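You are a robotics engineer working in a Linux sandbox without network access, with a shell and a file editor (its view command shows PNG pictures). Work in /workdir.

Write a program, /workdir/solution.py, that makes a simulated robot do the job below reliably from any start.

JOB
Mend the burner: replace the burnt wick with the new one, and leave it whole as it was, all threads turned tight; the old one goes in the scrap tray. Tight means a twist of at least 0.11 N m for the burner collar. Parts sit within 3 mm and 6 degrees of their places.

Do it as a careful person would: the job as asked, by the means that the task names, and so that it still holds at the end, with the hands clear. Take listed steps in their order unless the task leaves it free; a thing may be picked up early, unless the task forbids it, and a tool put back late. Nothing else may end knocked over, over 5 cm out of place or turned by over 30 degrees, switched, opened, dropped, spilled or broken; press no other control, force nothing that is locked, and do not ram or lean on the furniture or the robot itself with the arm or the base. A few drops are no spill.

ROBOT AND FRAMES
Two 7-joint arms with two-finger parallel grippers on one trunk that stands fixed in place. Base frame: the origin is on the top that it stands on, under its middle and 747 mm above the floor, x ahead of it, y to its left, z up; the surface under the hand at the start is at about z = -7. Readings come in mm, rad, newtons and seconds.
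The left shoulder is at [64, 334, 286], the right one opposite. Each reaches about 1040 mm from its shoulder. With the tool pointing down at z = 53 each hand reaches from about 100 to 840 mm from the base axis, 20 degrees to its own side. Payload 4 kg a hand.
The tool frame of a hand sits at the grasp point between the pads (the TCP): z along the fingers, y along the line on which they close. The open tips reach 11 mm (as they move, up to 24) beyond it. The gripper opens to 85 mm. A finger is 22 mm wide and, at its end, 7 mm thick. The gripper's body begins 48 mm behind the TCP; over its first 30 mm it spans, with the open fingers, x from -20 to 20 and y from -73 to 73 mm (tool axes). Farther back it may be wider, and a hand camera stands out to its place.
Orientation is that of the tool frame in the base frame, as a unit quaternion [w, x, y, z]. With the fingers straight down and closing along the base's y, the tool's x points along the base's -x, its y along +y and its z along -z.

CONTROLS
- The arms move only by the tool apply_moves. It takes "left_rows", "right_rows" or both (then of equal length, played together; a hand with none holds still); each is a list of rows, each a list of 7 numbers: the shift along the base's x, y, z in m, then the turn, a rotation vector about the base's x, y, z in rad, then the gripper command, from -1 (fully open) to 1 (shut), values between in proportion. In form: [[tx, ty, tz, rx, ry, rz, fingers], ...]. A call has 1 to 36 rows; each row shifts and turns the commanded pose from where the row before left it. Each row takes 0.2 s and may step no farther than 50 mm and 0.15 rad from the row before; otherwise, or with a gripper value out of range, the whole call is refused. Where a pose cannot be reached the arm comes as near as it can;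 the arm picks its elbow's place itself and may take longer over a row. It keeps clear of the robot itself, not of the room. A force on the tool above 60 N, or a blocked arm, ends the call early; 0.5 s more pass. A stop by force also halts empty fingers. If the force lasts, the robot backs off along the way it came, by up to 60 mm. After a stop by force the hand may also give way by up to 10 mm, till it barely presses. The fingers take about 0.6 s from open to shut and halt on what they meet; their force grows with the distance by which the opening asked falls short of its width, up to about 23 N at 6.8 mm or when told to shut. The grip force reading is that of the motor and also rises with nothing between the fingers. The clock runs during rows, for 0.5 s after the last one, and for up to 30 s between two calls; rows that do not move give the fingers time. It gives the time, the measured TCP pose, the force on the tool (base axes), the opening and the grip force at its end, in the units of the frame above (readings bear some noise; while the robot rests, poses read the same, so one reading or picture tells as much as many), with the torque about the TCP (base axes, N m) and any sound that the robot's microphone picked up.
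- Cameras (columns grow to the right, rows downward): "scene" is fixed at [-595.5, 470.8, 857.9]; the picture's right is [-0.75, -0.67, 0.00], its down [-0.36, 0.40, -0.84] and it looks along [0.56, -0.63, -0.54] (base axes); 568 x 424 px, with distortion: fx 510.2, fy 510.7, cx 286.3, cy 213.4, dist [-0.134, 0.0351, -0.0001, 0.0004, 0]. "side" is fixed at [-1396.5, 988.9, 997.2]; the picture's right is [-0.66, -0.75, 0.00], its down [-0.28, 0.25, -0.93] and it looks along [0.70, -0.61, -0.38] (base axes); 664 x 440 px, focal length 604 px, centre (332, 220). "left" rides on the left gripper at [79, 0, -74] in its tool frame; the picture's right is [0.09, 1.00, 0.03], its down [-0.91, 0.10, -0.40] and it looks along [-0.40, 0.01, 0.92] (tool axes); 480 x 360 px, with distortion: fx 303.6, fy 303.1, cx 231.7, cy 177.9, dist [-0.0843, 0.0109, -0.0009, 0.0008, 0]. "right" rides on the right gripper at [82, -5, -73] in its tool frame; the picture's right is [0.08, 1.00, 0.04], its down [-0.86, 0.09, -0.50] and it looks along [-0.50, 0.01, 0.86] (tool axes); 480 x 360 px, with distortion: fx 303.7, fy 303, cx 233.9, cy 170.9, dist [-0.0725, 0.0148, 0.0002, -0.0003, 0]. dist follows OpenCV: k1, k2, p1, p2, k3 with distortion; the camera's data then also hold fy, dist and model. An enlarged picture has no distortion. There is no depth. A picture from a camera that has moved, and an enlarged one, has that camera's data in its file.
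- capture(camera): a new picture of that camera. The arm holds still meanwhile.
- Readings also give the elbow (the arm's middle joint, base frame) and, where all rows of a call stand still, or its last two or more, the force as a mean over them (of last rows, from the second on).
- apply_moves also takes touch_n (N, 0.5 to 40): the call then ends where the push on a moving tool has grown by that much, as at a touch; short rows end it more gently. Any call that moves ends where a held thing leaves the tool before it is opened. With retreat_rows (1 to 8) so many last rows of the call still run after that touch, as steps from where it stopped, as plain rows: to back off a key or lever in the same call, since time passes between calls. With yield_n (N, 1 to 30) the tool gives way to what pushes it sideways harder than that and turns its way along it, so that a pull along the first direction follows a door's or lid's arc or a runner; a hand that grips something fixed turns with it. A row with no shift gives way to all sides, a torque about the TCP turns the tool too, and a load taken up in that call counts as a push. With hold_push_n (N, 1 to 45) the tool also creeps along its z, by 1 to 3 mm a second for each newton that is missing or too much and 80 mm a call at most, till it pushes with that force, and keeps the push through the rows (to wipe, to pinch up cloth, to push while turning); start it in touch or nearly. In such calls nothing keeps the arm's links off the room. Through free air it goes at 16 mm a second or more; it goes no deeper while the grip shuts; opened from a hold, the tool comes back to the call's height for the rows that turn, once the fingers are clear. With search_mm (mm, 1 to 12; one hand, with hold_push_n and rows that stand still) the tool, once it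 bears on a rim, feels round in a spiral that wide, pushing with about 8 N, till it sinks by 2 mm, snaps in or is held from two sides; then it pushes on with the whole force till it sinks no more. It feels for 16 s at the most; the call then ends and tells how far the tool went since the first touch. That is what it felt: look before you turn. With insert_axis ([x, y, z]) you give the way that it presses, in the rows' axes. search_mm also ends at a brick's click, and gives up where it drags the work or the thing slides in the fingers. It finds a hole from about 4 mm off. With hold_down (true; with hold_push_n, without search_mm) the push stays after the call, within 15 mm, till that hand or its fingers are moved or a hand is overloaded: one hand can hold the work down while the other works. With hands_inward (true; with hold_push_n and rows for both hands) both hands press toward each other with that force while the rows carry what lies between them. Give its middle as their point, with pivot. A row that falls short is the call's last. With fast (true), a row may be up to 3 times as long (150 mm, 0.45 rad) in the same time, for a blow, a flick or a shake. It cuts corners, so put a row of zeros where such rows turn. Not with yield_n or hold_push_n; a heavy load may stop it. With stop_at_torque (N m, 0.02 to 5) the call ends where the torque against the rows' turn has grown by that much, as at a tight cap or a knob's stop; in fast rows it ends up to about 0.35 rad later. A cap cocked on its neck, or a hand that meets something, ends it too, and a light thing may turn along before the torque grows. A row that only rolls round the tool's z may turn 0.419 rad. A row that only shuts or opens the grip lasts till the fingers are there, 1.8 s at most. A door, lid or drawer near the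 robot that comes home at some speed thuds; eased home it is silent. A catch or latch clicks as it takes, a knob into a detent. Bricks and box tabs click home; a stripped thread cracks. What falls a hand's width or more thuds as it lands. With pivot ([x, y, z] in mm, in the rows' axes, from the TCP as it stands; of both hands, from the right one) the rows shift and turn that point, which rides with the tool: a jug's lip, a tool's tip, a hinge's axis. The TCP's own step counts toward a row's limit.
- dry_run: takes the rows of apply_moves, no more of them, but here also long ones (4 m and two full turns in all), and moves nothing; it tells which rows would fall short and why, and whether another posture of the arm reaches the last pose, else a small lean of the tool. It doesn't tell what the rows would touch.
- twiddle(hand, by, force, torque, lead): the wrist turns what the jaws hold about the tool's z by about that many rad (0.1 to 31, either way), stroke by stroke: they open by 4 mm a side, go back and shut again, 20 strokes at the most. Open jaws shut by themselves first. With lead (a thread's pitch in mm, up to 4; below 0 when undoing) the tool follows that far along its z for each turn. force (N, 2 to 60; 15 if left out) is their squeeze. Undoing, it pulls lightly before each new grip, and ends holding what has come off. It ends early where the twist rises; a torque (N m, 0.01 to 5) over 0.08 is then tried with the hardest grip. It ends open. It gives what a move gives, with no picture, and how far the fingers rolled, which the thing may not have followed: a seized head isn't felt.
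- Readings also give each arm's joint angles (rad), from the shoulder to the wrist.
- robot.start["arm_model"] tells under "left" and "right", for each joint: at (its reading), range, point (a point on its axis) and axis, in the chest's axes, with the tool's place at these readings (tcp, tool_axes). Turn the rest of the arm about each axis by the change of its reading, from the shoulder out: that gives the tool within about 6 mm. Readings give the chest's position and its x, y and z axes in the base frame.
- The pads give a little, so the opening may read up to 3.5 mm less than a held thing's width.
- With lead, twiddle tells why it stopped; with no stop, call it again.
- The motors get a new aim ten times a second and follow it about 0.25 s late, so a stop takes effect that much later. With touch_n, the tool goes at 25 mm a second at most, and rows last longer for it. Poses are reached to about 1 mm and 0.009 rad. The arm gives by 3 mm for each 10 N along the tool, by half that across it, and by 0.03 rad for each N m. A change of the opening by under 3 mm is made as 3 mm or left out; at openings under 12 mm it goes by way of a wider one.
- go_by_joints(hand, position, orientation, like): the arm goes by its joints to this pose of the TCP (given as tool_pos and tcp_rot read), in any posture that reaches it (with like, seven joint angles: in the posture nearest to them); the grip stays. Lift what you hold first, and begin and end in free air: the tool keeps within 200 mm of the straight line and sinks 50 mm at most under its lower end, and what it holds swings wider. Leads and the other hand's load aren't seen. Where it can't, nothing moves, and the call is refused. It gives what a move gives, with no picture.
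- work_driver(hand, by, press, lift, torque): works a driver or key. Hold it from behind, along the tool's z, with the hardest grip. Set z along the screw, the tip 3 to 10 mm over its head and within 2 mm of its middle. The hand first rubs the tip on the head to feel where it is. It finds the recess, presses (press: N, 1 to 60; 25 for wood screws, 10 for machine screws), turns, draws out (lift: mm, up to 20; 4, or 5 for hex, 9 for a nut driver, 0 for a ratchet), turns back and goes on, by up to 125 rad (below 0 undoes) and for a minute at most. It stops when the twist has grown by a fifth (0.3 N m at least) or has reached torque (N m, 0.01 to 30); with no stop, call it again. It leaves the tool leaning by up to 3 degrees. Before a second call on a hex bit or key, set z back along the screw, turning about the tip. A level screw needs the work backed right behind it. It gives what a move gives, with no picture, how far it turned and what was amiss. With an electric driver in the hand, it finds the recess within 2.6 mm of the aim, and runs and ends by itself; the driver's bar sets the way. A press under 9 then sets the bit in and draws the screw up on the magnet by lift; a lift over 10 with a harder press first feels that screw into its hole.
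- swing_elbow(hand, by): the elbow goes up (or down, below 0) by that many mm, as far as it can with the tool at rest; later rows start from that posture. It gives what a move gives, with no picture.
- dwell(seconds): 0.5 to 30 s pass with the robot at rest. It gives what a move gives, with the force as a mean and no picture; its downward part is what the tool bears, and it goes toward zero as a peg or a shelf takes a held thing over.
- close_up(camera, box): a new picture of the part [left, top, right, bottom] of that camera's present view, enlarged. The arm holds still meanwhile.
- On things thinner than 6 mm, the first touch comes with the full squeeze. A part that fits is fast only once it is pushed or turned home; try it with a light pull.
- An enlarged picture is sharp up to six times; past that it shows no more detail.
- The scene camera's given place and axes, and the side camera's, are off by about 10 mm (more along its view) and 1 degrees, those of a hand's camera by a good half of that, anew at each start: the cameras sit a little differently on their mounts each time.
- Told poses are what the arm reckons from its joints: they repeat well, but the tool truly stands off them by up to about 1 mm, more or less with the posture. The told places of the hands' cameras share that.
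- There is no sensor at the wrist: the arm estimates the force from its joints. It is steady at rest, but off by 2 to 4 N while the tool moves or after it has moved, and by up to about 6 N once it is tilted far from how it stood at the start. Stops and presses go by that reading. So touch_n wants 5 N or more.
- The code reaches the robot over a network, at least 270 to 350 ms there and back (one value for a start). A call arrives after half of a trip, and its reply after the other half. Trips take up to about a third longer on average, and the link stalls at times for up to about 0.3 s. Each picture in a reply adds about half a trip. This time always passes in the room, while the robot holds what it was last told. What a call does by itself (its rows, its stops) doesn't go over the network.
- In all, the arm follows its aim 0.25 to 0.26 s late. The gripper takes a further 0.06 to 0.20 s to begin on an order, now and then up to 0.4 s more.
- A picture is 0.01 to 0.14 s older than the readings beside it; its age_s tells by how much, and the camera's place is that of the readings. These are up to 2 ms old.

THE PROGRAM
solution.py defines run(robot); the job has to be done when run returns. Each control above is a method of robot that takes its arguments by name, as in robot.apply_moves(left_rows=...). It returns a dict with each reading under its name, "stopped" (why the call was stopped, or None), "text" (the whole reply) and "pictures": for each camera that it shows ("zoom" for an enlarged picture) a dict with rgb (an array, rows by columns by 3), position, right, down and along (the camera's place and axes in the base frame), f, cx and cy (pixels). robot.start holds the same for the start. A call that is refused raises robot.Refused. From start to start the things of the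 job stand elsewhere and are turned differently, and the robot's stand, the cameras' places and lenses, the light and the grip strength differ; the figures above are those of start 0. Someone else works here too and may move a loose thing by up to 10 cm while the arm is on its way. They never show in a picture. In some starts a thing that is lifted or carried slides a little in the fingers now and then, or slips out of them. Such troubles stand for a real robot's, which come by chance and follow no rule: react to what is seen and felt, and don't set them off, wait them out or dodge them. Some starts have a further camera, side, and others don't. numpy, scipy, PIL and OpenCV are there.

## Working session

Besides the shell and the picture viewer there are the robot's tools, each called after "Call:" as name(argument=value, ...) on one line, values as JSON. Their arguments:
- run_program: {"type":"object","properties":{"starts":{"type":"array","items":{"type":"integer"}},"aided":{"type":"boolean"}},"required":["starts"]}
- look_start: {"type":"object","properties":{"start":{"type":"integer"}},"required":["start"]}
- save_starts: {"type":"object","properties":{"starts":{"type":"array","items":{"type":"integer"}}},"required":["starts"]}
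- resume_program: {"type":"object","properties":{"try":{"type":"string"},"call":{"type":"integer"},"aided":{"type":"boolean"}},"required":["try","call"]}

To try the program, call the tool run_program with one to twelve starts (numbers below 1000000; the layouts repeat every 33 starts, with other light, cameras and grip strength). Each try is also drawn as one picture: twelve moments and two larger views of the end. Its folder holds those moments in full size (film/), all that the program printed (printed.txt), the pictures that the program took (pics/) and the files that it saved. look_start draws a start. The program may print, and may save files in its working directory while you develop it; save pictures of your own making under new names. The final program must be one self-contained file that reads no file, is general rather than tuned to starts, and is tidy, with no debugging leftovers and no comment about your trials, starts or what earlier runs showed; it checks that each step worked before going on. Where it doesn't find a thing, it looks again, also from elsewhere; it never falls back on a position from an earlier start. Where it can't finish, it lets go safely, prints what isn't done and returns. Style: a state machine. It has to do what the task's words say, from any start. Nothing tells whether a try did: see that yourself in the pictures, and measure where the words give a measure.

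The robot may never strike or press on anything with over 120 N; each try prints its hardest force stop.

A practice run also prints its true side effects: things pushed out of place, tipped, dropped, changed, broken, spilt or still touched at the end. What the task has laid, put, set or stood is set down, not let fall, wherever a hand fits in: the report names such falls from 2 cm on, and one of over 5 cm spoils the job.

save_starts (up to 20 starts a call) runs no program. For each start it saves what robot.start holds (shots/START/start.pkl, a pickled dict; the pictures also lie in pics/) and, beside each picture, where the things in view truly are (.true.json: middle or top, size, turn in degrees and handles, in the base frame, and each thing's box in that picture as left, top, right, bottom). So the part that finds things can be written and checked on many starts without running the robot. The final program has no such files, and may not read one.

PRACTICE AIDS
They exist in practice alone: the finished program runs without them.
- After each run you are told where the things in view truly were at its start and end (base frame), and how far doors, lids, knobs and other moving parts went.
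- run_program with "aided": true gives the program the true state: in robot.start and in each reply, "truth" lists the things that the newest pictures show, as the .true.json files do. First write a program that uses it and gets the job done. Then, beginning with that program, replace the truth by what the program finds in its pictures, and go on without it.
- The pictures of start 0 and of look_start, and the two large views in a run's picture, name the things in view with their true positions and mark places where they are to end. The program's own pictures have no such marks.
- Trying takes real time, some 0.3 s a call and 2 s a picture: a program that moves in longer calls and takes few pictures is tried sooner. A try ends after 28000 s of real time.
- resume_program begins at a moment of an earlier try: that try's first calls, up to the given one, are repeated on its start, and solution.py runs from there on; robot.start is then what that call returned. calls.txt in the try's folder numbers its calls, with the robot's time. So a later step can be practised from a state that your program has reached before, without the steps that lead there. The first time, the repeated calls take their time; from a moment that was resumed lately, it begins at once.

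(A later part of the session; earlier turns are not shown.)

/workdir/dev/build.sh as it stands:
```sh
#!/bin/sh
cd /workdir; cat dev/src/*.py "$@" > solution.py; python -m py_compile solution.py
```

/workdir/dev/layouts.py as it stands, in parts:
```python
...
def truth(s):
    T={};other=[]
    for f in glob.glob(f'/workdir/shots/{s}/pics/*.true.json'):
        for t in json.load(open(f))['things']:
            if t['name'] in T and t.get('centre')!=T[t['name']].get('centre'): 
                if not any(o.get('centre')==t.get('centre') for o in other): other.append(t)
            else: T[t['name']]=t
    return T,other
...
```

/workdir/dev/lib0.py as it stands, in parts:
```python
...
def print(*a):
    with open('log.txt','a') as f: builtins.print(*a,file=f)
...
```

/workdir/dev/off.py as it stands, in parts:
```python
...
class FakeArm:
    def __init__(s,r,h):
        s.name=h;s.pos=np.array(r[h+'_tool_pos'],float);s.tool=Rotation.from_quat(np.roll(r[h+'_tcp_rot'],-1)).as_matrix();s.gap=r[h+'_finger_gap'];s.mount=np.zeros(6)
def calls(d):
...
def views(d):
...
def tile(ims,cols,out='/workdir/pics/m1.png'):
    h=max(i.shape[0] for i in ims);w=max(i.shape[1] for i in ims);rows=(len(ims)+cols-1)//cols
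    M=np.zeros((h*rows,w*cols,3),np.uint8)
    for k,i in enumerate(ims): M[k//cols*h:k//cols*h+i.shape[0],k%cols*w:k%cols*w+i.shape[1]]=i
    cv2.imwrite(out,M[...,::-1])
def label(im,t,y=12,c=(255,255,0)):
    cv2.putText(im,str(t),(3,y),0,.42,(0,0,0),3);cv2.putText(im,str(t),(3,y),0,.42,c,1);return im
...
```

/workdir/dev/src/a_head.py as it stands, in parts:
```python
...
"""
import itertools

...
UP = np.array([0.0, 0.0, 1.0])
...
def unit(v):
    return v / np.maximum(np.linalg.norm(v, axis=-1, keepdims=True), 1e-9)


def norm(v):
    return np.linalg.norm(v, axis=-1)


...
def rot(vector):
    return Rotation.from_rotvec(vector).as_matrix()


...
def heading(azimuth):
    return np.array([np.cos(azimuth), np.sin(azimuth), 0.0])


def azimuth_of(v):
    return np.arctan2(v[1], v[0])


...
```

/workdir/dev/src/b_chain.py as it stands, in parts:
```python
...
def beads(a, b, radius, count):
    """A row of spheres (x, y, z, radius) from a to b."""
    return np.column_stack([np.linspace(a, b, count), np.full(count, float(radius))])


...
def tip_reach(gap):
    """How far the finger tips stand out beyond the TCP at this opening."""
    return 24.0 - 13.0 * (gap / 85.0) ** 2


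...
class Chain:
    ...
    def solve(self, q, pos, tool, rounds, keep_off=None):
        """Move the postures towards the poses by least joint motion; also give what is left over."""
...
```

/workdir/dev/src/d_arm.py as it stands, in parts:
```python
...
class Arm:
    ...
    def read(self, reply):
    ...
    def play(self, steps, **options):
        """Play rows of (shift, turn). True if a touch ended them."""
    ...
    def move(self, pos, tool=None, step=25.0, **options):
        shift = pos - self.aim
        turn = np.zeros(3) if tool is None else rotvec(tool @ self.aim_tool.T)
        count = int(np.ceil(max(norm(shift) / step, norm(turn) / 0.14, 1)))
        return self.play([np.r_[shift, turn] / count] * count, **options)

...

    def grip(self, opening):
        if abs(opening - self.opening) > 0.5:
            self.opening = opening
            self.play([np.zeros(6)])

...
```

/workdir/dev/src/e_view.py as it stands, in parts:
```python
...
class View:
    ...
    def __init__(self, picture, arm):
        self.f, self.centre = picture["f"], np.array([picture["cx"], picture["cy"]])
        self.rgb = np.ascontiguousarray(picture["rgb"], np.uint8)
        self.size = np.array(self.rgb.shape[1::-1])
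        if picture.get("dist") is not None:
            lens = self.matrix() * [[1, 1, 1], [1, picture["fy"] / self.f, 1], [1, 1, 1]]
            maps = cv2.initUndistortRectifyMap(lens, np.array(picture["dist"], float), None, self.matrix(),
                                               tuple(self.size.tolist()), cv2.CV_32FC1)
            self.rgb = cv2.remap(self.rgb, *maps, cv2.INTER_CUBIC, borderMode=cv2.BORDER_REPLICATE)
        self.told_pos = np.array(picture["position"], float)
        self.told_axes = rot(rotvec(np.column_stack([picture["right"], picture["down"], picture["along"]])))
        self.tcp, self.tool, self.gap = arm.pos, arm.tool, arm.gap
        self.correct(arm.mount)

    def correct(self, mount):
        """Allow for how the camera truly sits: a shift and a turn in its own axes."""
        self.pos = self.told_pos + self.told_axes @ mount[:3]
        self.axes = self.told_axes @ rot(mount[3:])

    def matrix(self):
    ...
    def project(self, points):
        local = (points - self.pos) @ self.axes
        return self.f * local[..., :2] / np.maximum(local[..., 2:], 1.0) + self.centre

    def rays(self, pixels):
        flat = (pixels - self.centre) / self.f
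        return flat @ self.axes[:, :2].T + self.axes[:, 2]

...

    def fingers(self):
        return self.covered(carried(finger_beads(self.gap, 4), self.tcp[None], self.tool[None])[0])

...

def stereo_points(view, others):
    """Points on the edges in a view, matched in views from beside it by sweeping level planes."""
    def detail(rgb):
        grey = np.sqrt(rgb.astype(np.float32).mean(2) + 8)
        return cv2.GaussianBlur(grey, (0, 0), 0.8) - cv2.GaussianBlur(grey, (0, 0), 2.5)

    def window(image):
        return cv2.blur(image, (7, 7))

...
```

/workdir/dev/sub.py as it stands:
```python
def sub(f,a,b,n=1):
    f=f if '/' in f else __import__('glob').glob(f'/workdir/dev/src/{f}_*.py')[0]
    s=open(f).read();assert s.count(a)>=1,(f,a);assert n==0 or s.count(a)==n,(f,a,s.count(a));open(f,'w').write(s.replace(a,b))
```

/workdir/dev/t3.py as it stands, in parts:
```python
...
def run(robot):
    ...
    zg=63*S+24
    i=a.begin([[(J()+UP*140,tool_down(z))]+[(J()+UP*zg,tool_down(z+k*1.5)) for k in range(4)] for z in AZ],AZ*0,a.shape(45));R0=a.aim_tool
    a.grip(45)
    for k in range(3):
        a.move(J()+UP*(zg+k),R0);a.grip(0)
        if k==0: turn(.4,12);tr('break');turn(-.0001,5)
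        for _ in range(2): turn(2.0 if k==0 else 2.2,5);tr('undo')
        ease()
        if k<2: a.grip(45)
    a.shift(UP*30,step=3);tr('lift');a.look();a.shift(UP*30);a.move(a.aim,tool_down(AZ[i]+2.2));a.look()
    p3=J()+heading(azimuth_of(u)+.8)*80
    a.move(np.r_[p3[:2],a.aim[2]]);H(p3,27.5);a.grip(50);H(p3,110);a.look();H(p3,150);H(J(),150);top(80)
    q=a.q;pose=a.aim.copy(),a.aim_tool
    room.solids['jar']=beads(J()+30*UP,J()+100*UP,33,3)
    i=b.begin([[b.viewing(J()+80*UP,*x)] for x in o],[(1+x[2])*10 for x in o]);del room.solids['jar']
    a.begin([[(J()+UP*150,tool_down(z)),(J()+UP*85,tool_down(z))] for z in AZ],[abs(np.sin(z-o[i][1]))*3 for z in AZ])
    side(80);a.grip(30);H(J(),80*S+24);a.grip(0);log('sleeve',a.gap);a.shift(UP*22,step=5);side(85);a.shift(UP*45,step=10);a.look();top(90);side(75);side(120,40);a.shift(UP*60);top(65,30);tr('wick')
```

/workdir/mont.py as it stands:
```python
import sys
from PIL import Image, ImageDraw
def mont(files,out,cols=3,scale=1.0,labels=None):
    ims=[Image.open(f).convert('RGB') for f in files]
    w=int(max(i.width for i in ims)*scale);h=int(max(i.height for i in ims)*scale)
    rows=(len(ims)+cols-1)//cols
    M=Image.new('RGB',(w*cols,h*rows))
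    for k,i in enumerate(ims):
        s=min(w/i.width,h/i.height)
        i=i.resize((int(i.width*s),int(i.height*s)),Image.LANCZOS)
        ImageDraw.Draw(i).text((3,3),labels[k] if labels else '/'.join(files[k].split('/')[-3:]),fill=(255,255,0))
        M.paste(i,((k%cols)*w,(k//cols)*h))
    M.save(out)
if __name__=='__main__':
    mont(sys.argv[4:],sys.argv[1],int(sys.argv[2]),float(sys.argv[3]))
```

```bash
cd /workdir; cut -c1-220 runs/020*/log.txt | tail -22;  python mont.py pics/m1.png 5 0.8 $(ls runs/020*/pics/*.png | grep -v 000_ | tail -n +10)
```

```text
scan [ 290. -130.    0.] (600, 1.5707963267948966, 0) [ 0.41 -0.16  0.    1.43 -0.31  1.73  1.09] 19
scan [ 290. -360.    0.] (540, -1.5707963267948966, 0) [-1.29 -0.44 -1.14  1.51 -0.07  1.76 -1.41] 27
(250, np.float64(5.235987755982989), -0.8) 1.004149377593361
park [ 285.31 -108.11   -6.  ] [288.61 -43.19  -6.  ]
break 76 p [-0.1  0.1 86.9] F [-0.6  2.4 13.3] Tz 0.08 gap 33.1 | jar [281.0, -194.0, 29.0] -66.0 col [55.0, 69.0] 0 rel 21.0
undo 78 p [ 0.1 -0.7 87.5] F [ 2.1 -1.5  5.3] Tz -0.09 gap 33.1 | jar [281.0, -194.0, 29.0] -59.0 col [55.0, 70.0] 0 rel 128.0
undo 79 p [ 0.5  0.1 88.2] F [1.6 0.3 4.5] Tz -0.07 gap 33.1 | jar [281.0, -194.0, 29.0] -57.0 col [56.0, 71.0] 0 rel 240.0
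Traceback (most recent call last):
  File "solution.py", line 629, in run
    try: _inner_run(REC)
         ~~~~~~~~~~^^^^^
  File "solution.py", line 584, in run
    a.move(J()+UP*(zg+k),R0);a.grip(0)
    ~~~~~~^^^^^^^^^^^^^^^^^^
  File "solution.py", line 289, in move
    return self.play([np.r_[shift, turn] / count] * count, **options)
           ~~~~~~~~~^^^^^^^^^^^^^^^^^^^^^^^^^^^^^^^^^^^^^^^^^^^^^^^^^
  File "solution.py", line 280, in play
    raise Setback(stopped)
<run_path>.Setback: out of reach

cpu 7.1073625
```

View /workdir/pics/m1.png

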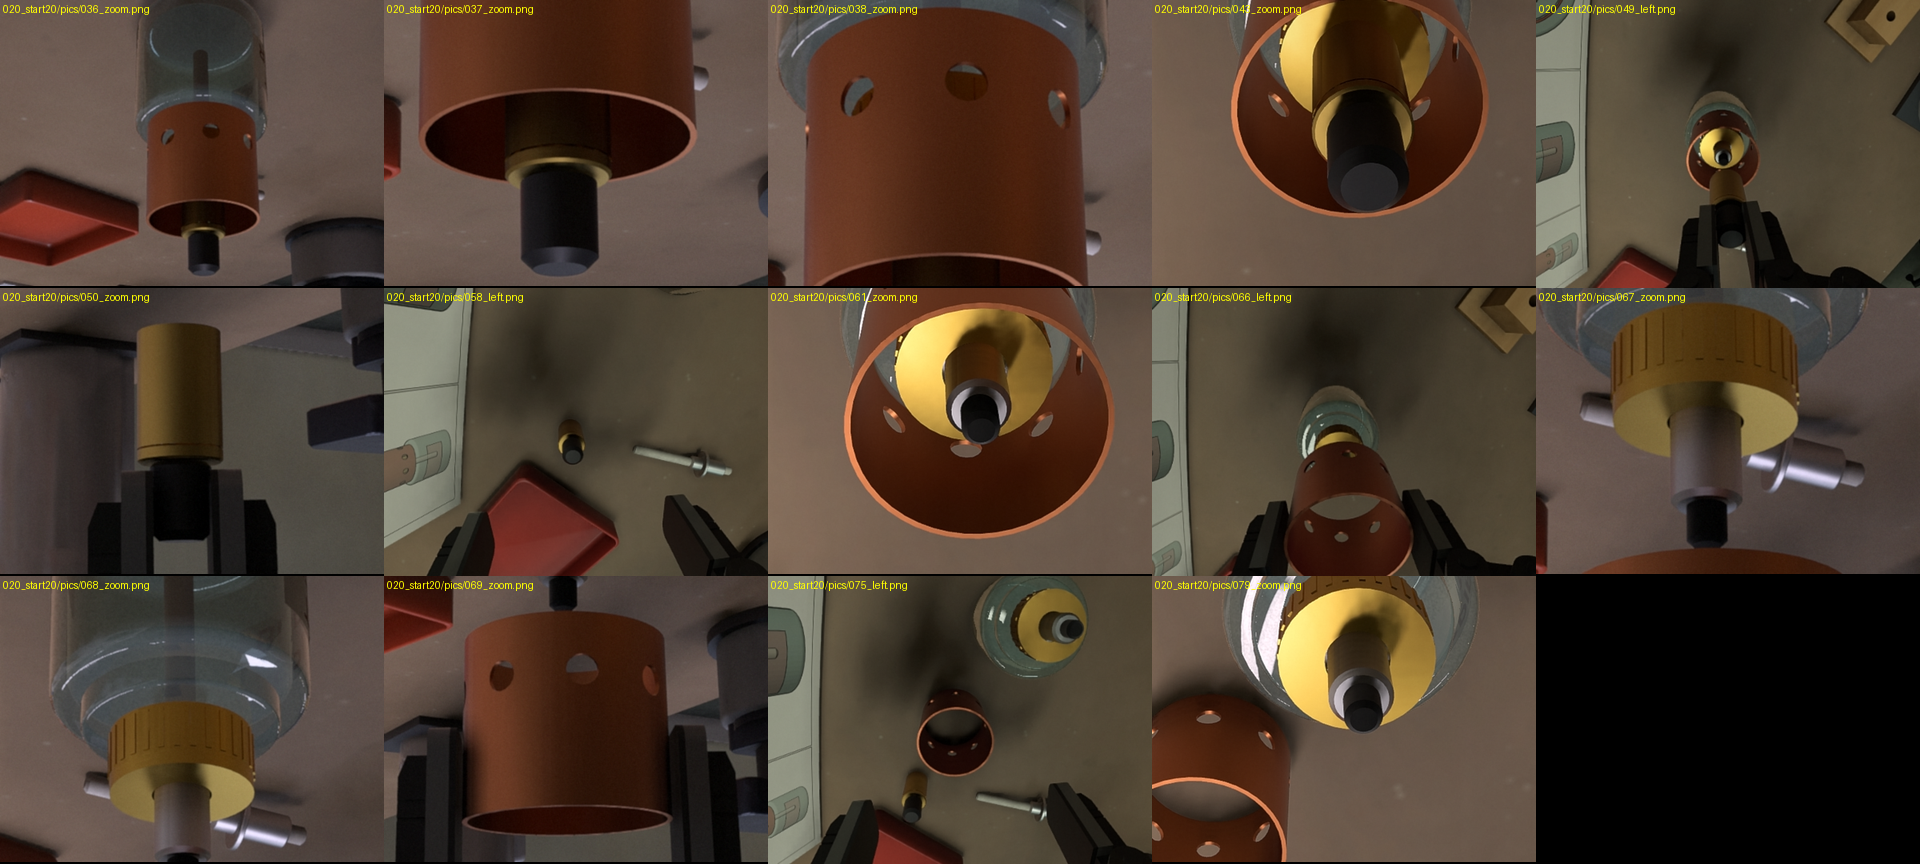

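```bash
cd /workdir; python - <<'E'
exec(open('dev/sub.py').read())
sub('d','''    def grip(self, opening):''','''    def roll(self, angle, wait=0, step=0.2, **options):
        """Turn about the vertical, after so many rows at rest."""
        count = int(np.ceil(abs(angle) / step))
        self.play([np.zeros(6)] * wait + [np.r_[0, 0, 0, UP * angle / max(count, 1)]] * count, **options)

    def grip(self, opening):''')
sub('dev/t3.py',"a.move(J()+UP*(zg+k),R0)","a.move(J()+UP*(zg+k))")
sub('dev/t3.py',"if k<2: a.grip(45)","if k<2: a.grip(45);a.roll(-4.4)")
E
dev/build.sh dev/t3.py dev/rec.py
```

```text
(no output)
```

Call:
run_program(starts=[20], aided=true)

```text
start 20: the program ran to its end; ended at 222 s after 123 calls; force stops 0; side effects: lamp wick burnt is still touched; picture: runs/021_start20/film.png
truly, at the start (base frame, mm): burner jar middle [281.0, -193.0, 29.0], turned -67.0 degrees; new wick middle [194.0, -63.0, 2.0], turned -76.0 degrees; wind guard middle [281.0, -193.0, 69.0], turned -67.0 degrees; snuffer cap middle [281.0, -193.0, 92.0], turned -67.0 degrees; burner collar middle [281.0, -193.0, 62.0], turned -67.0 degrees; scrap tray top [276.0, 76.0, -2.0], turned -104.0 degrees; leaflet middle [488.0, -113.0, 121.0], turned -74.0 degrees; scrap tray middle [276.0, 76.0, 7.0], turned -104.0 degrees
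truly, at the end (base frame, mm): burner jar middle [280.0, -190.0, 29.0], turned -49.0 degrees; new wick middle [194.0, -63.0, 2.0], turned -76.0 degrees; wind guard middle [285.0, -108.0, 15.0], turned -67.0 degrees; snuffer cap middle [289.0, -43.0, 16.0], turned -66.0 degrees; burner collar middle [226.0, -132.0, 1.0], turned -159.0 degrees; burnt wick middle [280.0, -191.0, 176.0], turned -49.0 degrees; scrap tray top [276.0, 76.0, -2.0], turned -104.0 degrees; wick stand middle [197.0, -374.0, 14.0], turned -98.0 degrees; leaflet middle [488.0, -113.0, 121.0], turned -74.0 degrees; scrap tray middle [276.0, 76.0, 7.0], turned -104.0 degrees
```

```bash
cd /workdir; cut -c1-220 runs/021*/log.txt | tail -n +6 | head -30;  python mont.py pics/m1.png 4 1.0 $(ls runs/021*/pics/*.png | grep -v 000_ | tail -n +24)
```

```text
break 76 p [ 1.2  0.2 87.5] F [-1.7  3.5 11.7] Tz -0.01 gap 33.1 | jar [280.0, -194.0, 29.0] -66.0 col [55.0, 69.0] 0 rel 21.0
undo 78 p [ 0.3  0.3 88.1] F [-0.8 -0.3  4.8] Tz 0.06 gap 33.1 | jar [281.0, -195.0, 29.0] -62.0 col [55.0, 70.0] 0 rel 132.0
undo 79 p [ 0.  -0.5 88.7] F [ 1.4 -0.1  4.2] Tz -0.04 gap 33.1 | jar [282.0, -194.0, 29.0] -60.0 col [56.0, 71.0] 0 rel 243.0
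undo 85 p [ 0.1  0.3 88.5] F [-0.9  1.5  5.4] Tz -0.13 gap 33.6 | jar [281.0, -193.0, 29.0] -56.0 col [57.0, 71.0] 0 rel 365.0
undo 86 p [ 0.4 -0.4 89.3] F [1.7 2.4 5.5] Tz -0.11 gap 33.6 | jar [281.0, -192.0, 29.0] -53.0 col [57.0, 72.0] 0 rel 488.0
undo 92 p [ 0.   0.1 90. ] F [1.6 1.5 7.6] Tz 0.05 gap 32.4 | jar [282.0, -192.0, 29.0] -49.0 col [58.0, 73.0] 0 rel 610.0
undo 93 p [-0.2 -0.2 90.1] F [2.1 1.  4.7] Tz 0.06 gap 32.4 | jar [282.0, -192.0, 29.0] -49.0 col [58.0, 73.0] 0 rel 736.0
lift 95 p [  1.   -0.6 120.4] F [-0.4  0.8  0.7] Tz -0.04 gap 32.4 | jar [280.0, -190.0, 29.0] -49.0 col [88.0, 103.0] 0 rel 736.0
sleeve 12.5
wick 124 p [ -0.7  -0.1 231.9] F [ 0.2  0.3 -0.4] Tz -0.14 gap 12.5 | jar [280.0, -190.0, 29.0] -49.0 col [-6.0, 8.0] 0 rel 610.0
cpu 7.3108321
```

View /workdir/pics/m1.png

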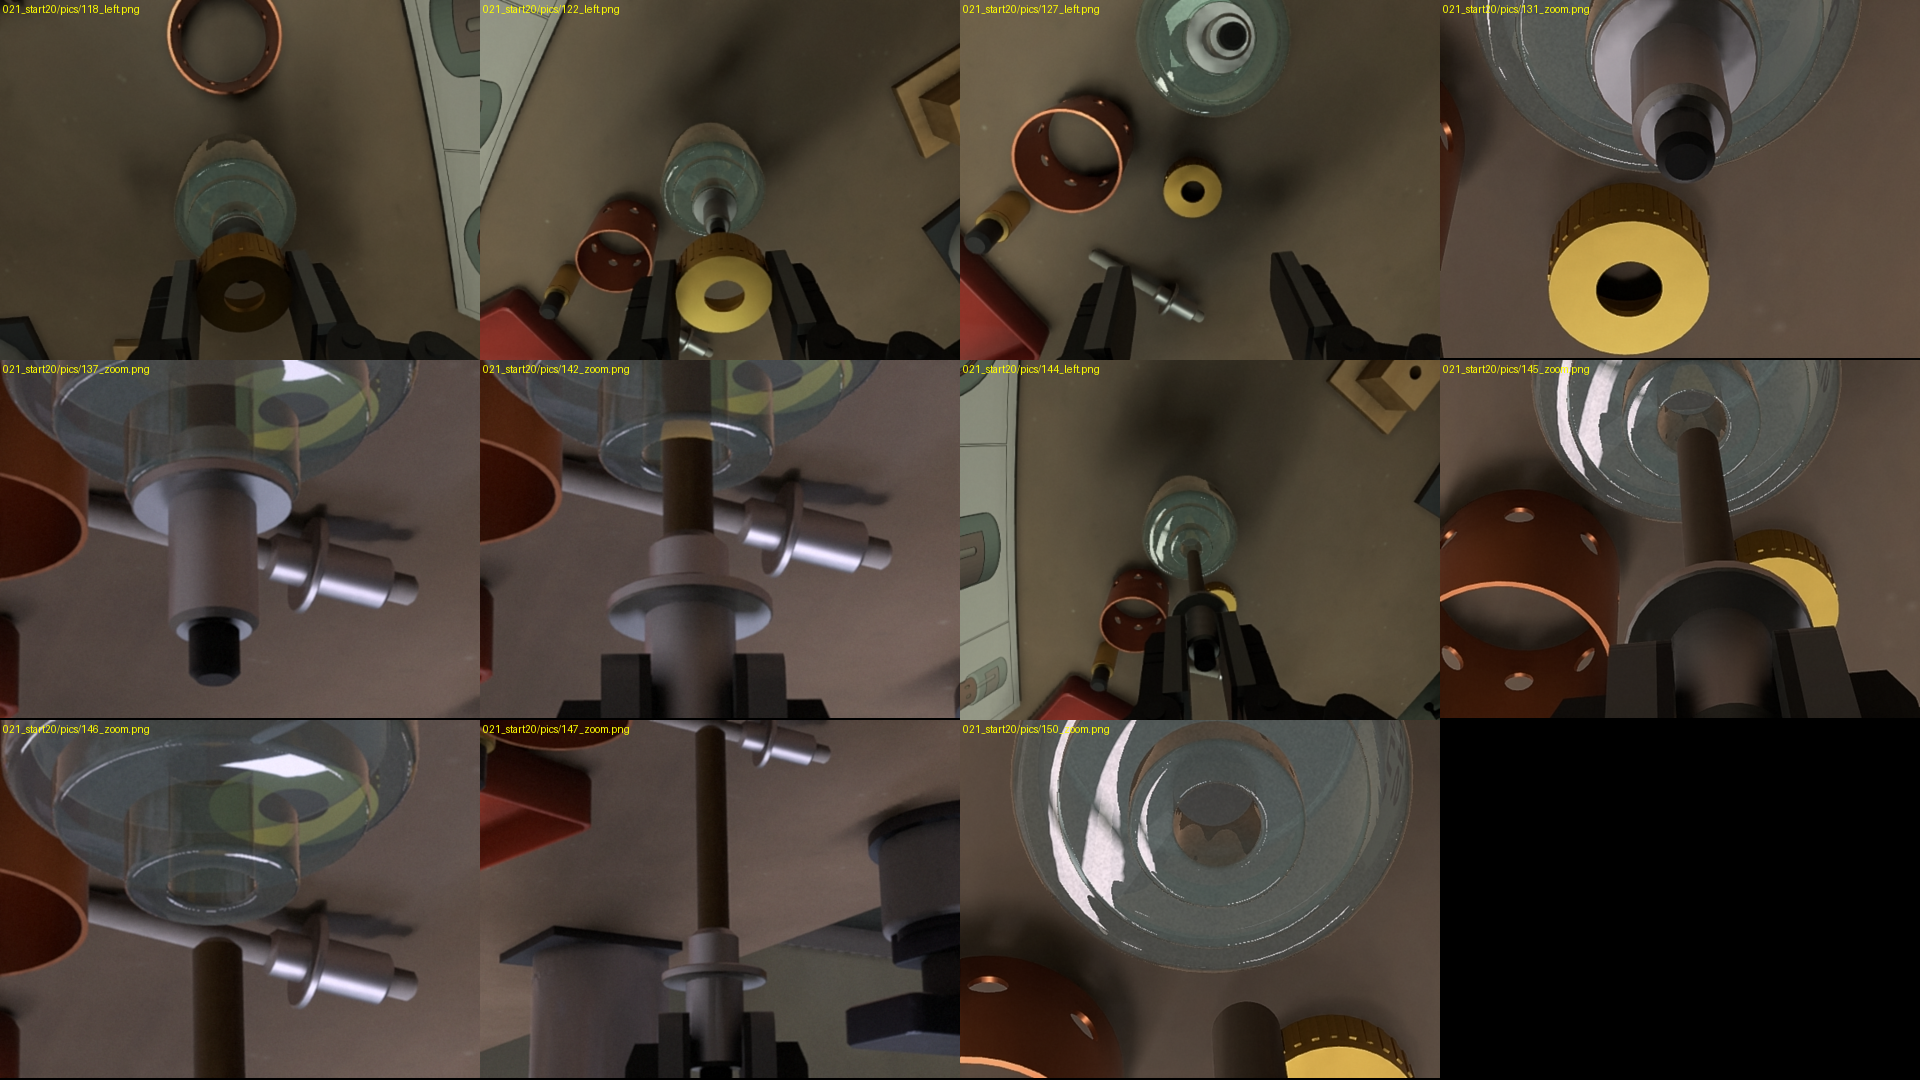

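```bash
cd /workdir; ls dev dev/src runs | tr '\n' ' '
cat > dev/o2.py <<'E'
exec(open('/workdir/dev/off.py').read())
for i,v in enumerate(views('runs/021_start20')):
    if i>8: print(i,os.path.basename(v.file),v.hand,round(v.f),v.centre,v.size,v.state['left_tool_pos'],v.state['left_finger_gap'])
E
python dev/o2.py
```

```text
dev: build.sh e1.py e2.py e3.py kin_test.py layouts.py lib0.py lib1.py o1.py o2.py off.py overlay_robot.py pole.py rec.py src sub.py t1.py t2.py t3.py  dev/src: a_head.py b_chain.py c_room.py d_arm.py e_view.py  runs: 002_start1 004_start0 006_start2 007_start2 008_start2 009_start2 010_start2 011_start2 012_start2 013_start2 014_start2 015_start14 015_start20 015_start5 016_start0 017_start0 017_start21 018_start0 018_start11 018_start12 018_start13 018_start17 018_start2 018_start21 018_start26 018_start31 018_start4 018_start5 018_start9 019_start20 020_start20 021_start20 9 036_zoom.png right 723 [263.3 331.8] [480 358] [134.7, 211.6, 1229.4] 85.2
10 037_zoom.png right 1768 [243.2 305.8] [480 358] [134.7, 211.6, 1229.4] 85.2
11 038_zoom.png right 1814 [246.5 517.3] [480 358] [134.7, 211.6, 1229.4] 85.2
12 043_zoom.png left 978 [289.4 -27.1] [480 358] [280.9, -193.2, 144.6] 85.2
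13 049_left.png left 337 [246.6 175.7] [480 360] [281.2, -192.5, 177.0] 13.2
14 050_zoom.png right 1345 [238.   -0.5] [480 358] [281.2, -192.5, 177.0] 13.2
15 058_left.png left 337 [246.6 175.7] [480 360] [288.6, -43.0, 113.9] 74.9
16 061_zoom.png left 1017 [294.4  -7.2] [480 358] [280.6, -193.3, 142.5] 74.9
17 066_left.png left 337 [246.6 175.7] [480 360] [281.3, -193.0, 146.8] 51.6
18 067_zoom.png right 1820 [246.5 452.8] [480 358] [281.3, -193.0, 146.8] 51.6
19 068_zoom.png right 1409 [249.7 491.2] [480 358] [281.3, -193.0, 146.8] 51.6
20 069_zoom.png right 1257 [244.5 127.1] [480 358] [281.3, -193.0, 146.8] 51.6
21 076_left.png left 337 [246.6 175.7] [480 360] [285.8, -107.6, 114.5] 74.9
22 079_zoom.png left 1025 [291.7  -3.9] [480 358] [281.3, -192.8, 143.2] 74.9
23 118_left.png left 337 [246.6 175.7] [480 360] [281.0, -190.6, 114.4] 32.4
24 122_left.png left 337 [246.6 175.7] [480 360] [281.4, -190.4, 144.2] 32.4
25 127_left.png left 337 [246.6 175.7] [480 360] [225.2, -131.4, 104.8] 49.7
26 131_zoom.png left 1246 [279.8 -49.5] [480 358] [280.4, -189.8, 144.4] 49.7
27 137_zoom.png right 1822 [246.5 447.1] [480 358] [279.9, -189.6, 143.2] 49.7
28 142_zoom.png right 1822 [240.5 411.3] [480 358] [280.0, -189.6, 120.9] 12.5
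29 144_left.png left 337 [246.6 175.7] [480 360] [279.5, -190.2, 165.6] 12.5
30 145_zoom.png left 1087 [301.3  21.7] [480 358] [279.5, -190.2, 165.6] 12.5
31 146_zoom.png right 1820 [246.5 482.7] [480 358] [279.5, -190.2, 165.6] 12.5
32 147_zoom.png right 1092 [247.6 164.3] [480 358] [279.5, -190.2, 165.6] 12.5
33 150_zoom.png left 1787 [357.7 206.9] [480 358] [279.3, -190.1, 225.9] 12.5
```

```bash
cd /workdir; cat > dev/o2.py <<'E'
exec(open('/workdir/dev/off.py').read())
V=views('runs/021_start20');ims=[]
for i,z0,z1,dz in [(10,78,126,0),(14,72,120,52),(19,40,88,0),(18,54,102,0),(27,54,102,0),(28,40,88,22),(31,40,88,0),(32,8,56,67)]:
    v=V[i];J=np.r_[v.truth['burner jar']['centre'][:2],-6];s=unit(np.cross(J-v.pos,UP));k=10
    r,z=np.meshgrid(np.arange(-16,34,1/k),np.arange(z1,z0,-1/k))
    px=v.project(J+r[...,None]*s+(z[...,None]+dz)*UP).astype('float32')
    im=cv2.remap((255*(v.rgb/255)**.6).astype('uint8'),px[...,0],px[...,1],cv2.INTER_CUBIC)
    for a in range(-15,34,5):
        for b in range(z0//5*5+5,z1,5): cv2.circle(im,((a+16)*k,(z1-b)*k),1,(0,255,0) if a else (255,0,0),-1)
    for b in range(z0//5*5+5,z1,5): label(im,b,(z1-b)*k+4)
    ims.append(im)
tile(ims,4)
E
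python dev/o2.py
```

```text
(no output)
```

View /workdir/pics/m1.png

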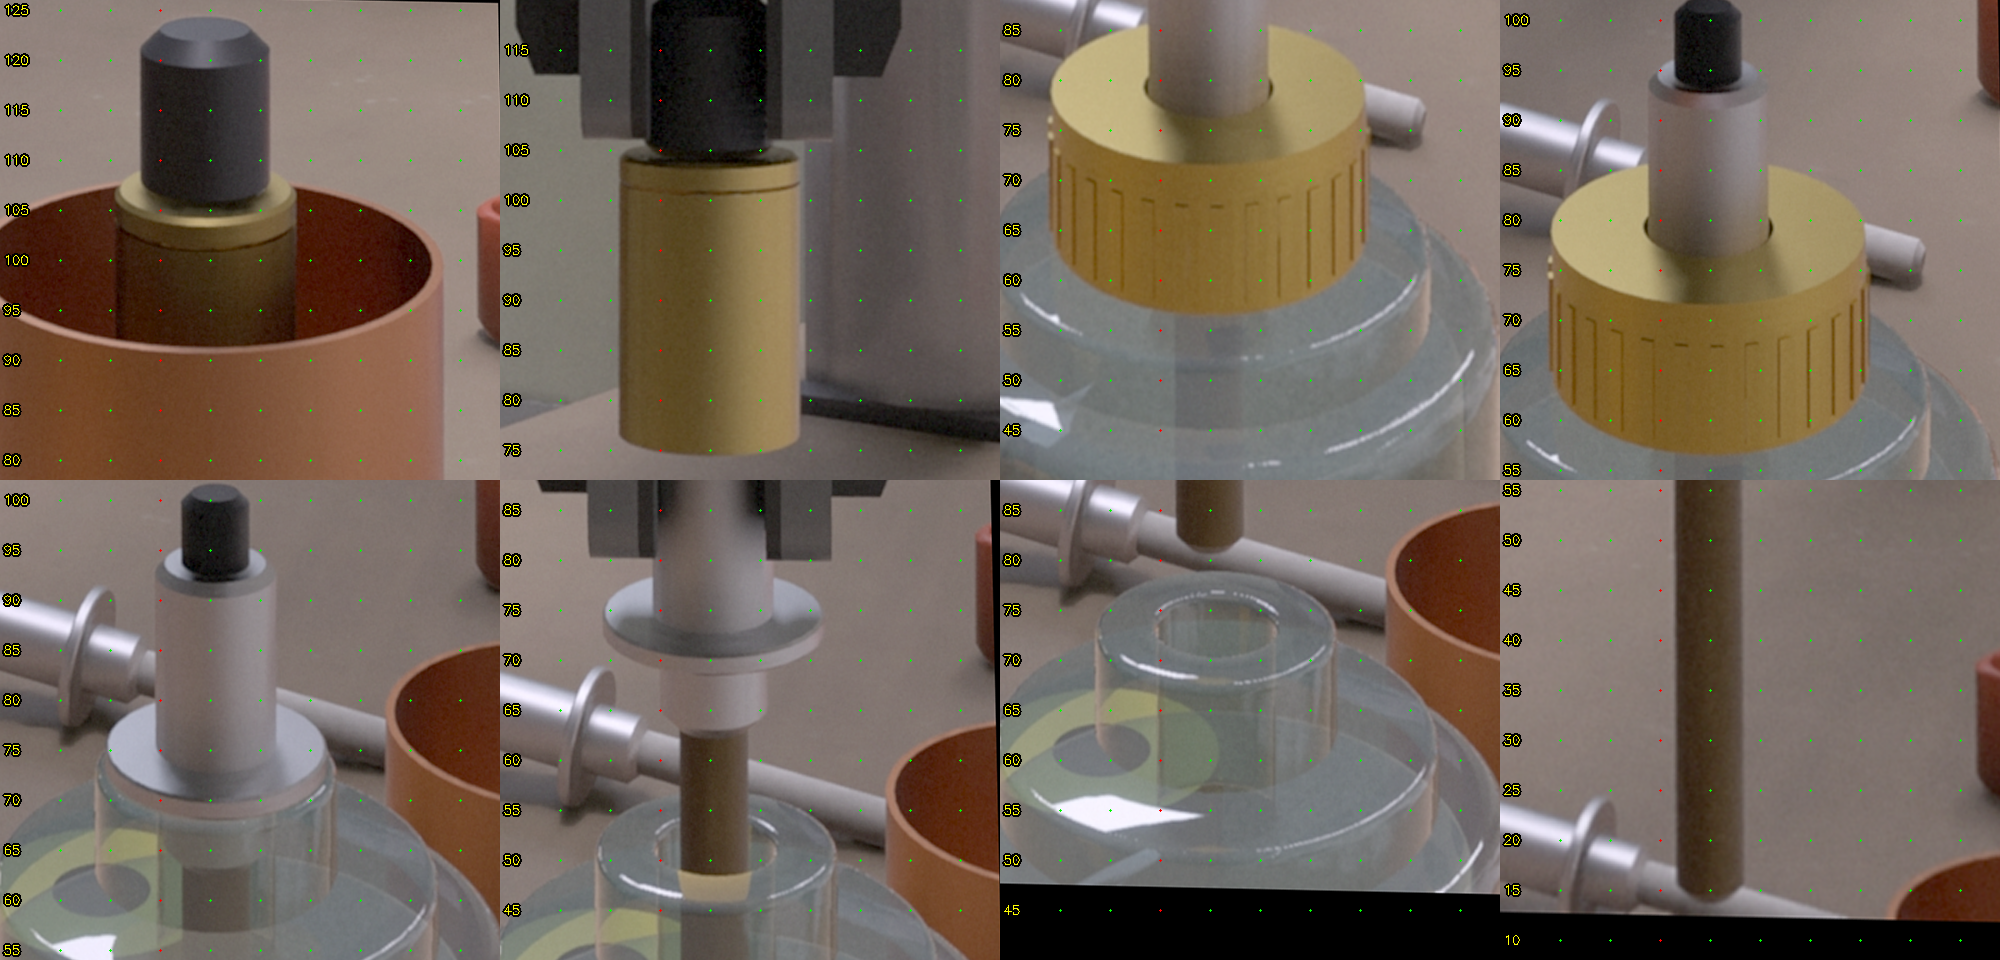

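```bash
cd /workdir; cat > dev/src/f_solid.py <<'E'


# ---------------------------------------------------------------- the burner's parts

# Each part is made of tubes (foot, top, radius, bore, chamfer), as they stand in a burner of nominal size.
WICK = {"rod": (12.0, 61.5, 3.5, 0, 1.0), "plug": (61.0, 70.0, 5.35, 0, 0.6), "flange": (70.0, 71.5, 11.2, 0, 0),
        "sleeve": (71.5, 91.0, 6.1, 0, 1.0), "tip": (91.0, 98.0, 3.5, 0, 1.0)}
TUBES = {
    "jar": {"body": (0.0, 54.0, 30.0, 0, 3.0), "step": (54.0, 59.5, 22.7, 0, 0), "neck": (59.5, 70.0, 12.2, 6.2, 0)},
    "old wick": WICK,
    "new wick": WICK,
    "collar": {"skirt": (60.7, 75.3, 16.1, 12.7, 0), "lid": (71.5, 75.3, 15.0, 6.6, 0)},
    "guard": {"wall": (54.0, 97.3, 25.1, 23.8, 0)},
    "cap": {"hood": (75.3, 103.3, 9.25, 0, 0.5), "knob": (103.3, 120.5, 6.55, 0, 2.1)},
}


class Solid:
    """Parts that share an axis, placed in the room. The origin is where the jar's foot is, or would be."""

    def __init__(self, parts, origin, scale=1.0, frame=np.eye(3)):
        self.parts, self.origin, self.scale, self.frame = tuple(parts), np.array(origin, float), scale, frame
        self.tubes = {name: tube for part in parts for name, tube in TUBES[part].items()}
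        self.foot = min(tube[0] for tube in self.tubes.values())
        self.top = max(tube[1] for tube in self.tubes.values())
        self.radius = scale * max(tube[2] for tube in self.tubes.values())
        self.axis = frame[:, 2]
        self.middle = self.at((self.foot + self.top) / 2)

    def at(self, height):
        return self.origin + self.axis * height * self.scale

    def place(self, local):
        return self.origin + self.scale * local @ self.frame.T

    def local(self, points):
        return (points - self.origin) @ self.frame / self.scale

    def made_of(self, *parts):
        return Solid(parts, self.origin, self.scale, self.frame)

    def moved(self, shift, turn=np.eye(3), about=None, growth=1.0):
        about = self.middle if about is None else about
        return Solid(self.parts, about + shift + growth * turn @ (self.origin - about),
                     self.scale * growth, turn @ self.frame)

    def changed(self, change):
        """The change is a shift, a turn and a growth, seven numbers in all."""
        return self.moved(change[:3], rot(change[3:6]), growth=1 + change[6])

    def spheres(self):
        return np.vstack([beads(self.at(min(a + r / 2, (a + b) / 2)), self.at(max(b - r / 2, (a + b) / 2)),
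                                r * self.scale, int((b - a) / max(r, 8)) + 1) for a, b, r, _, _ in self.tubes.values()])

    def hides(self, points, eye):
        start = self.local(points)
        way = self.local(eye) - start
        way[:, 2] += 1e-9
        nearest = -(start * way)[:, :2].sum(1) / ((way[:, :2] ** 2).sum(1) + 1e-9)
        blocks = [(a + c, b - c, r, bore) for a, b, r, bore, c in self.tubes.values()]
        blocks += [(a, b, r - c, bore) for a, b, r, bore, c in self.tubes.values() if c]
        a, b, r, bore = np.array(blocks).T[..., None]
        ends = np.clip((np.array([a + 0.1, b - 0.1]) - start[:, 2]) / way[:, 2], 0, 1)
        enter, leave = ends.min(0), ends.max(0)
        spans = np.array([enter, leave, np.clip(nearest, enter, leave)])
        off_axis = np.hypot(start[:, 0] + spans * way[:, 0], start[:, 1] + spans * way[:, 1])
        return ((leave > enter) & (off_axis[2] < r - 0.1) & (off_axis[:2].max(0) > bore + 0.1)).any(0)

    def outline(self, view, spacing, others=()):
        """Points (in the solid's frame) on the edges that the view shows, and their normals in the picture."""
        eye = self.local(view.pos)
        points, tangents = [], []
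        for name, (a, b, r, bore, c) in self.tubes.items():
            rings = [(bore, a), (bore, b)] * (bore > 0) + [(r - c, a), (r - c, b)] * (c > 0.9)
            if name != "lid":
                rings += [(r, a + c), (r, b - c)]
            for radius, z in rings:
                angle = np.linspace(0, 2 * np.pi, max(8, int(2 * np.pi * radius / spacing)), endpoint=False)
                points.append(np.column_stack([radius * np.cos(angle), radius * np.sin(angle), z + 0 * angle]))
                tangents.append(np.column_stack([-np.sin(angle), np.cos(angle), 0 * angle]))
            if name != "lid" and norm(eye[:2]) > r:
                count = int((b - a) / spacing * norm(unit(eye - UP * b)[:2]))
                for side in (-1, 1):
                    edge = r * heading(azimuth_of(eye) + side * np.arccos(r / norm(eye[:2])))
                    points.append(edge + np.linspace(a + c, b - c, count + 2)[1:-1, None] * UP)
                    tangents.append(np.tile(UP, (count, 1)))
        points, tangents = np.vstack(points), np.vstack(tangents)
        seen = view.sees(self.place(points), (self, *others))
        points, tangents = points[seen], tangents[seen]
        along = unit(view.project(self.place(points + 0.1 * tangents)) - view.project(self.place(points)))
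        return points, along[:, ::-1] * [1, -1]

    def colour(self, view, tube, others=()):
        """The colour that the view shows on one of the tubes."""
        a, b, r, bore, c = self.tubes[tube]
        ring = np.array([heading(angle) for angle in np.arange(24) * np.pi / 12])
        skin = [ring * r + UP * z for z in np.linspace(a, b, 8)[1:-1]] + [ring * (r + bore) / 2 + UP * b]
        outward = [ring] * 6 + [ring * 0 + UP]
        if bore:
            skin += [ring * bore + UP * z for z in np.linspace(a, b, 8)[1:-1]]
            outward += [-ring] * 6
        points = self.place(np.vstack(skin))
        facing = (np.vstack(outward) @ self.frame.T * unit(view.pos - points)).sum(1)
        facing[~view.sees(points, (self, *others))] = 0
        if facing.max() <= 0:
            return np.full(3, np.nan)
        pixels = np.round(view.project(points[facing > 0.6 * np.median(facing[facing > 0])])).astype(int)
        return np.median(view.rgb[pixels[:, 1], pixels[:, 0]], axis=0) + 4.0


# ---------------------------------------------------------------- fitting parts to pictures

def freedom(shifts=(), turns=(), growth=0.0):
    """The changes that a fit may make, each about as large as it is expected to be."""
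    rows = [[*v, 0, 0, 0, 0] for v in shifts] + [[0, 0, 0, *v, 0] for v in turns]
    return np.array(rows + [[0] * 6 + [growth]] * (growth > 0), float)


def match_edges(view, solid, reach, others=()):
    """For points on the solid's outline, the picture's likeliest edge within so many mm."""
    per_mm = view.f / norm(solid.middle - view.pos)
    span = max(reach * per_mm, 1.6)
    local, normals = solid.outline(view, max(1.0, 3 / per_mm), others)
    if len(local) < 10:
        return local[:0], normals[:0], normals[:0], np.zeros(0)
    pixels = view.project(solid.place(local))
    offsets = np.linspace(-1.25 * span, 1.25 * span, 21)
    places = (pixels[:, None] + normals[:, None] * offsets[:, None]).astype(np.float32)
    gx, gy, noise = view.slopes(span / 5)
    gx, gy = (cv2.remap(g, places, None, cv2.INTER_CUBIC) for g in (gx, gy))
    nx, ny = normals.T[:, :, None, None]
    edge = np.sqrt(np.maximum(((gx * nx + gy * ny) ** 2 - 2 * (gx * ny - gy * nx) ** 2).sum(2), 0))
    before, here, after = edge[:, :-2], edge[:, 1:-1], edge[:, 2:]
    sure = np.where((here > before) & (here >= after), here ** 2 / (here ** 2 + noise ** 2), 0)
    best = np.arange(len(local)), (sure * here ** 0.3 * np.exp(-(offsets[1:-1] / span) ** 2)).argmax(1)
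    part = 0.5 * (after - before)[best] / np.maximum((2 * here - before - after)[best], 1e-9)
    found = offsets[1:-1][best[1]] + np.clip(part, -0.5, 0.5) * span / 8
    return local, normals / span, pixels + normals * found[:, None], sure[best]


def misses(view, solid, matches):
    """How far the matched edges lie from the outline, as a share of the reach."""
    local, normals, pixels, _ = matches
    return ((view.project(solid.place(local)) - pixels) * normals).sum(1)


def settle(errors, x, weights, rounds=3):
    """Robust least squares; each unknown is expected to lie within about 1 of zero."""
    for _ in range(rounds):
        now = errors(x)
        slopes = np.array([(errors(x + 1e-3 * way) - now) / 1e-3 for way in np.eye(len(x))])
        trust = weights / (1 + (now / 0.45) ** 2) ** 2
        x = x - np.linalg.solve((slopes * trust) @ slopes.T + np.eye(len(x)), (slopes * trust) @ now + x)
    return x


def fit(solid, views, free, reaches=(3, 2, 1.2, 0.8, 0.6), others=()):
    """Bring the solid onto its edges in the views. Also gives the share of its outline that they bear out."""
    x = np.zeros(len(free))
    for reach in reaches:
        matches = [match_edges(view, solid.changed(x @ free), reach, others) for view in views]
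        sure = np.concatenate([m[3] for m in matches])
        if len(sure) < 10:
            return solid, 0.0

        def errors(trial):
            moved = solid.changed(trial @ free)
            return np.concatenate([misses(view, moved, m) for view, m in zip(views, matches)])

        x = settle(errors, x, 2 * sure)
    return solid.changed(x @ free), float(np.mean(sure * np.exp(-(errors(x) / 0.7) ** 2)))


def search(view, shapes, radius, keep=4, others=()):
    """Slide the shapes over the table, within the radius, and give the placings that suit the view best."""
    centre = shapes[0].middle
    distance = norm(centre - view.pos)
    step = max(1.6 * distance / view.f, min(radius / 15, 2.5))
    field = view.directions(0.6 * step * view.f / distance)
    line = np.arange(-(radius // step), radius // step + 1) * step
    shifts = np.stack(np.meshgrid(line, line, [0.0]), -1).reshape(-1, 3)
    shifts = shifts[(norm(shifts) <= radius) & view.holds(centre + shifts, -20)]
    tiles = np.round(shifts[:, :2] / (0.3 * distance)) @ [1, 1000]
    found = []
    for tile in np.unique(tiles):
        home = shifts[tiles == tile].mean(0)
        for shape in shapes:
            local, normals = shape.moved(home).outline(view.without_hand(), 1.5 * step, others)
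            order = np.random.default_rng(0).permutation(len(local))[:150]
            points, wanted = shape.place(local[order]), (normals[order] @ [1, -1j]) ** 2
            tried = shifts[tiles == tile]
            for count, share in ((16, 0.06), (150, 0)) * (len(points) >= 16):
                pixels = np.clip(np.round(view.project(points[:count] + tried[:, None])), 0, view.size - 1).astype(int)
                score = (field[pixels[..., 1], pixels[..., 0]] * wanted[:count]).real.mean(1)
                best = np.argsort(-score)[:int(share * len(tried)) + 12]
                tried = tried[best]
                found += [(s, shape, shift) for s, shift in zip(score[best], tried) if not share]
    chosen = []
    for score, shape, shift in sorted(found, key=lambda entry: -entry[0]):
        if all(norm(shape.middle + shift - c.middle) > min(12, radius / 4) or shape.axis @ c.axis < 0.7 for c in chosen):
            chosen.append(shape.moved(shift))
            if len(chosen) == keep:
                break
    return chosen
E
python - <<'E'
exec(open('dev/sub.py').read())
sub('e','''        self.tcp, self.tool, self.gap = arm.pos, arm.tool, arm.gap
''','''        self.told_f = self.f
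        self.tcp, self.tool, self.gap = arm.pos, arm.tool, arm.gap
        self.known_slopes = {}
''')
sub('e','''sits: a shift and a turn in its own axes."""''','''sits (a shift and a turn in its own axes) and for its true focal length."""''')
sub('e','''rot(mount[3:])
''','''rot(mount[3:6])
        self.f = self.told_f * (1 + mount[6])
''')
sub('d','np.zeros(6)\n        self.read','np.zeros(7)\n        self.read')
sub('dev/off.py','s.mount=np.zeros(6)','s.mount=np.zeros(7)')
sub('a','import itertools','import copy\nimport itertools')
s=open('dev/src/e_view.py').read();i=s.index('    def fingers(self)');j=s.index('def stereo_points')
s=s[:i]+'''    def holds(self, points, border=3):
        pixels = self.project(points)
        return ((pixels >= border) & (pixels < self.size - 1 - border)).all(-1)

    def behind_hand(self, points, margin=1.5):
        """Which points the fingers and the gripper's body hide."""
        if self.gap is None:
            return np.zeros(points.shape[:-1], bool)
        out, tip = self.gap / 2, tip_reach(self.gap)
        boxes = np.array([[[-11, out, tip - 40], [11, out + 7, tip]], [[-11, out, tip - 58], [11, out + 14, tip - 6]],
                          [[-18, out + 4, -70], [18, out + 30, tip - 42]], [[-20, -1, -110], [20, 66, -52]]])
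        boxes = np.concatenate([boxes, np.sort(boxes * [1, -1, 1], axis=1)]) + [[-margin], [margin]]
        eye = (self.pos - self.tcp) @ self.tool
        way = (points - self.pos) @ self.tool + 1e-9
        ends = (boxes - eye) / way[..., None, None, :]
        enter, leave = ends.min(-2).max(-1), ends.max(-2).min(-1)
        return ((enter < leave) & (enter < 1) & (leave > 0)).any(-1)

    def sees(self, points, solids=()):
        seen = self.holds(points) & ~self.behind_hand(points)
        for solid in solids:
            seen &= ~solid.hides(points, self.pos)
        return seen

    def without_hand(self):
        view = copy.copy(self)
        view.gap = None
        return view

    def fingers(self):
        """The pixels that the hand may hide."""
        coarse = np.stack(np.meshgrid(*(np.arange(2, n, 4) for n in self.size)), -1)
        mask = self.behind_hand(self.pos + 500 * self.rays(coarse), margin=4).astype(np.uint8)
        return cv2.resize(mask, tuple(self.size.tolist()), interpolation=cv2.INTER_NEAREST) > 0

    def slopes(self, blur):
        """The slopes of brightness and two colour differences, and how steep a real edge is at least."""
        level = max(0, round(2 * np.log2(max(blur, 0.1) / 0.8)))
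        if level not in self.known_slopes:
            tone = np.sqrt(self.rgb + np.float32(12)) @ np.float32([[.33, .9, .3], [.34, -.9, .3], [.33, 0, -.6]])
            gy, gx = np.gradient(cv2.GaussianBlur(tone, (0, 0), 0.8 * 2 ** (level / 2)), axis=(0, 1))
            grain = np.sqrt(np.percentile((gx ** 2 + gy ** 2)[::3, ::3].sum(2), 30))
            self.known_slopes[level] = gx, gy, 2.5 * grain + 0.01 / 2 ** (level / 2)
        return self.known_slopes[level]

    def directions(self, blur):
        """For each pixel a complex number: its angle is twice the edge normal's, its size near 1 on a clear edge."""
        gx, gy, noise = self.slopes(blur / 2)
        both = np.dstack([(gx ** 2 - gy ** 2).sum(2), 2 * (gx * gy).sum(2)])
        both /= (gx ** 2 + gy ** 2).sum(2, keepdims=True) + 2 * noise ** 2
        field = cv2.GaussianBlur(both, (0, 0), blur) @ np.complex64([1, 1j])
        field[[0, -1]] = field[:, [0, -1]] = 0
        return field


'''+s[j:]
open('dev/src/e_view.py','w').write(s)
E
cat >> dev/off.py <<'E'
def draw(v,solids,k=1,crop=None,gamma=.7,others=(),t=None,size=None):
    im=(255*(v.rgb/255)**gamma).astype('uint8');o=np.zeros(2)
    if crop:
        c=v.project(solids[0].middle);h=crop*v.f/norm(solids[0].middle-v.pos);k=size/2/h;o=c-h
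        im=cv2.warpAffine(im,np.array([[k,0,-k*o[0]],[0,k,-k*o[1]]]),(size,size),flags=cv2.INTER_CUBIC)
    elif k!=1: im=cv2.warpAffine(im,np.array([[k,0,0],[0,k,0.]]),tuple((v.size*k).astype(int)),flags=cv2.INTER_CUBIC)
    for s,col in zip(solids,[(0,255,0),(0,255,255),(255,0,255),(255,255,0)]*9):
        for p in (v.project(s.place(s.outline(v,5*norm(s.middle-v.pos)/v.f/k,others)[0]))-o)*k:
            x,y=np.round(p).astype(int)
            if 0<=x<im.shape[1] and 0<=y<im.shape[0]: im[y,x]=col
    return label(im,t) if t else im
def true_jar(v,parts=('jar','collar','guard','cap')):
    T=v.truth;z0=T['burner jar']['foot_top_z'][0]
    S=np.mean([T['burner jar']['size'][2]/70,T['burner jar']['size'][1]/60,T['new wick']['size'][2]/85.7])
    return Solid(parts,np.r_[T['burner jar']['centre'][:2],z0],S)
E
cat > dev/o3.py <<'E'
exec(open('/workdir/dev/off.py').read())
V=views('runs/021_start20');ims=[]
A=('jar','collar','guard','cap')
for i,parts,dz in [(9,A,0),(10,A,0),(12,A,0),(14,('cap',),52),(16,('jar','collar','guard','old wick'),0),(18,('jar','collar','old wick'),0),(19,('jar','collar','old wick'),0),(22,('jar','collar','old wick'),0),(26,('jar','old wick'),0),(27,('jar','old wick'),0),(32,('old wick',),67),(33,('jar',),0)]:
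    v=V[i];s=true_jar(v,parts).moved(UP*dz);t=time.time()
    s=max((fit(c,[v],freedom(10*np.eye(3))) for z in(-6,-3,0,3,6) for c in search(v,[s.moved(UP*z)],14,1)),key=lambda x:x[1])
    ims.append(draw(v,[s[0]],t=f'{i} {s[1]:.2f} {s[0].origin-true_jar(v).origin-UP*dz} {time.time()-t:.1f}s'))
tile(ims,4)
E
python dev/o3.py
```

```text
(no output)
```

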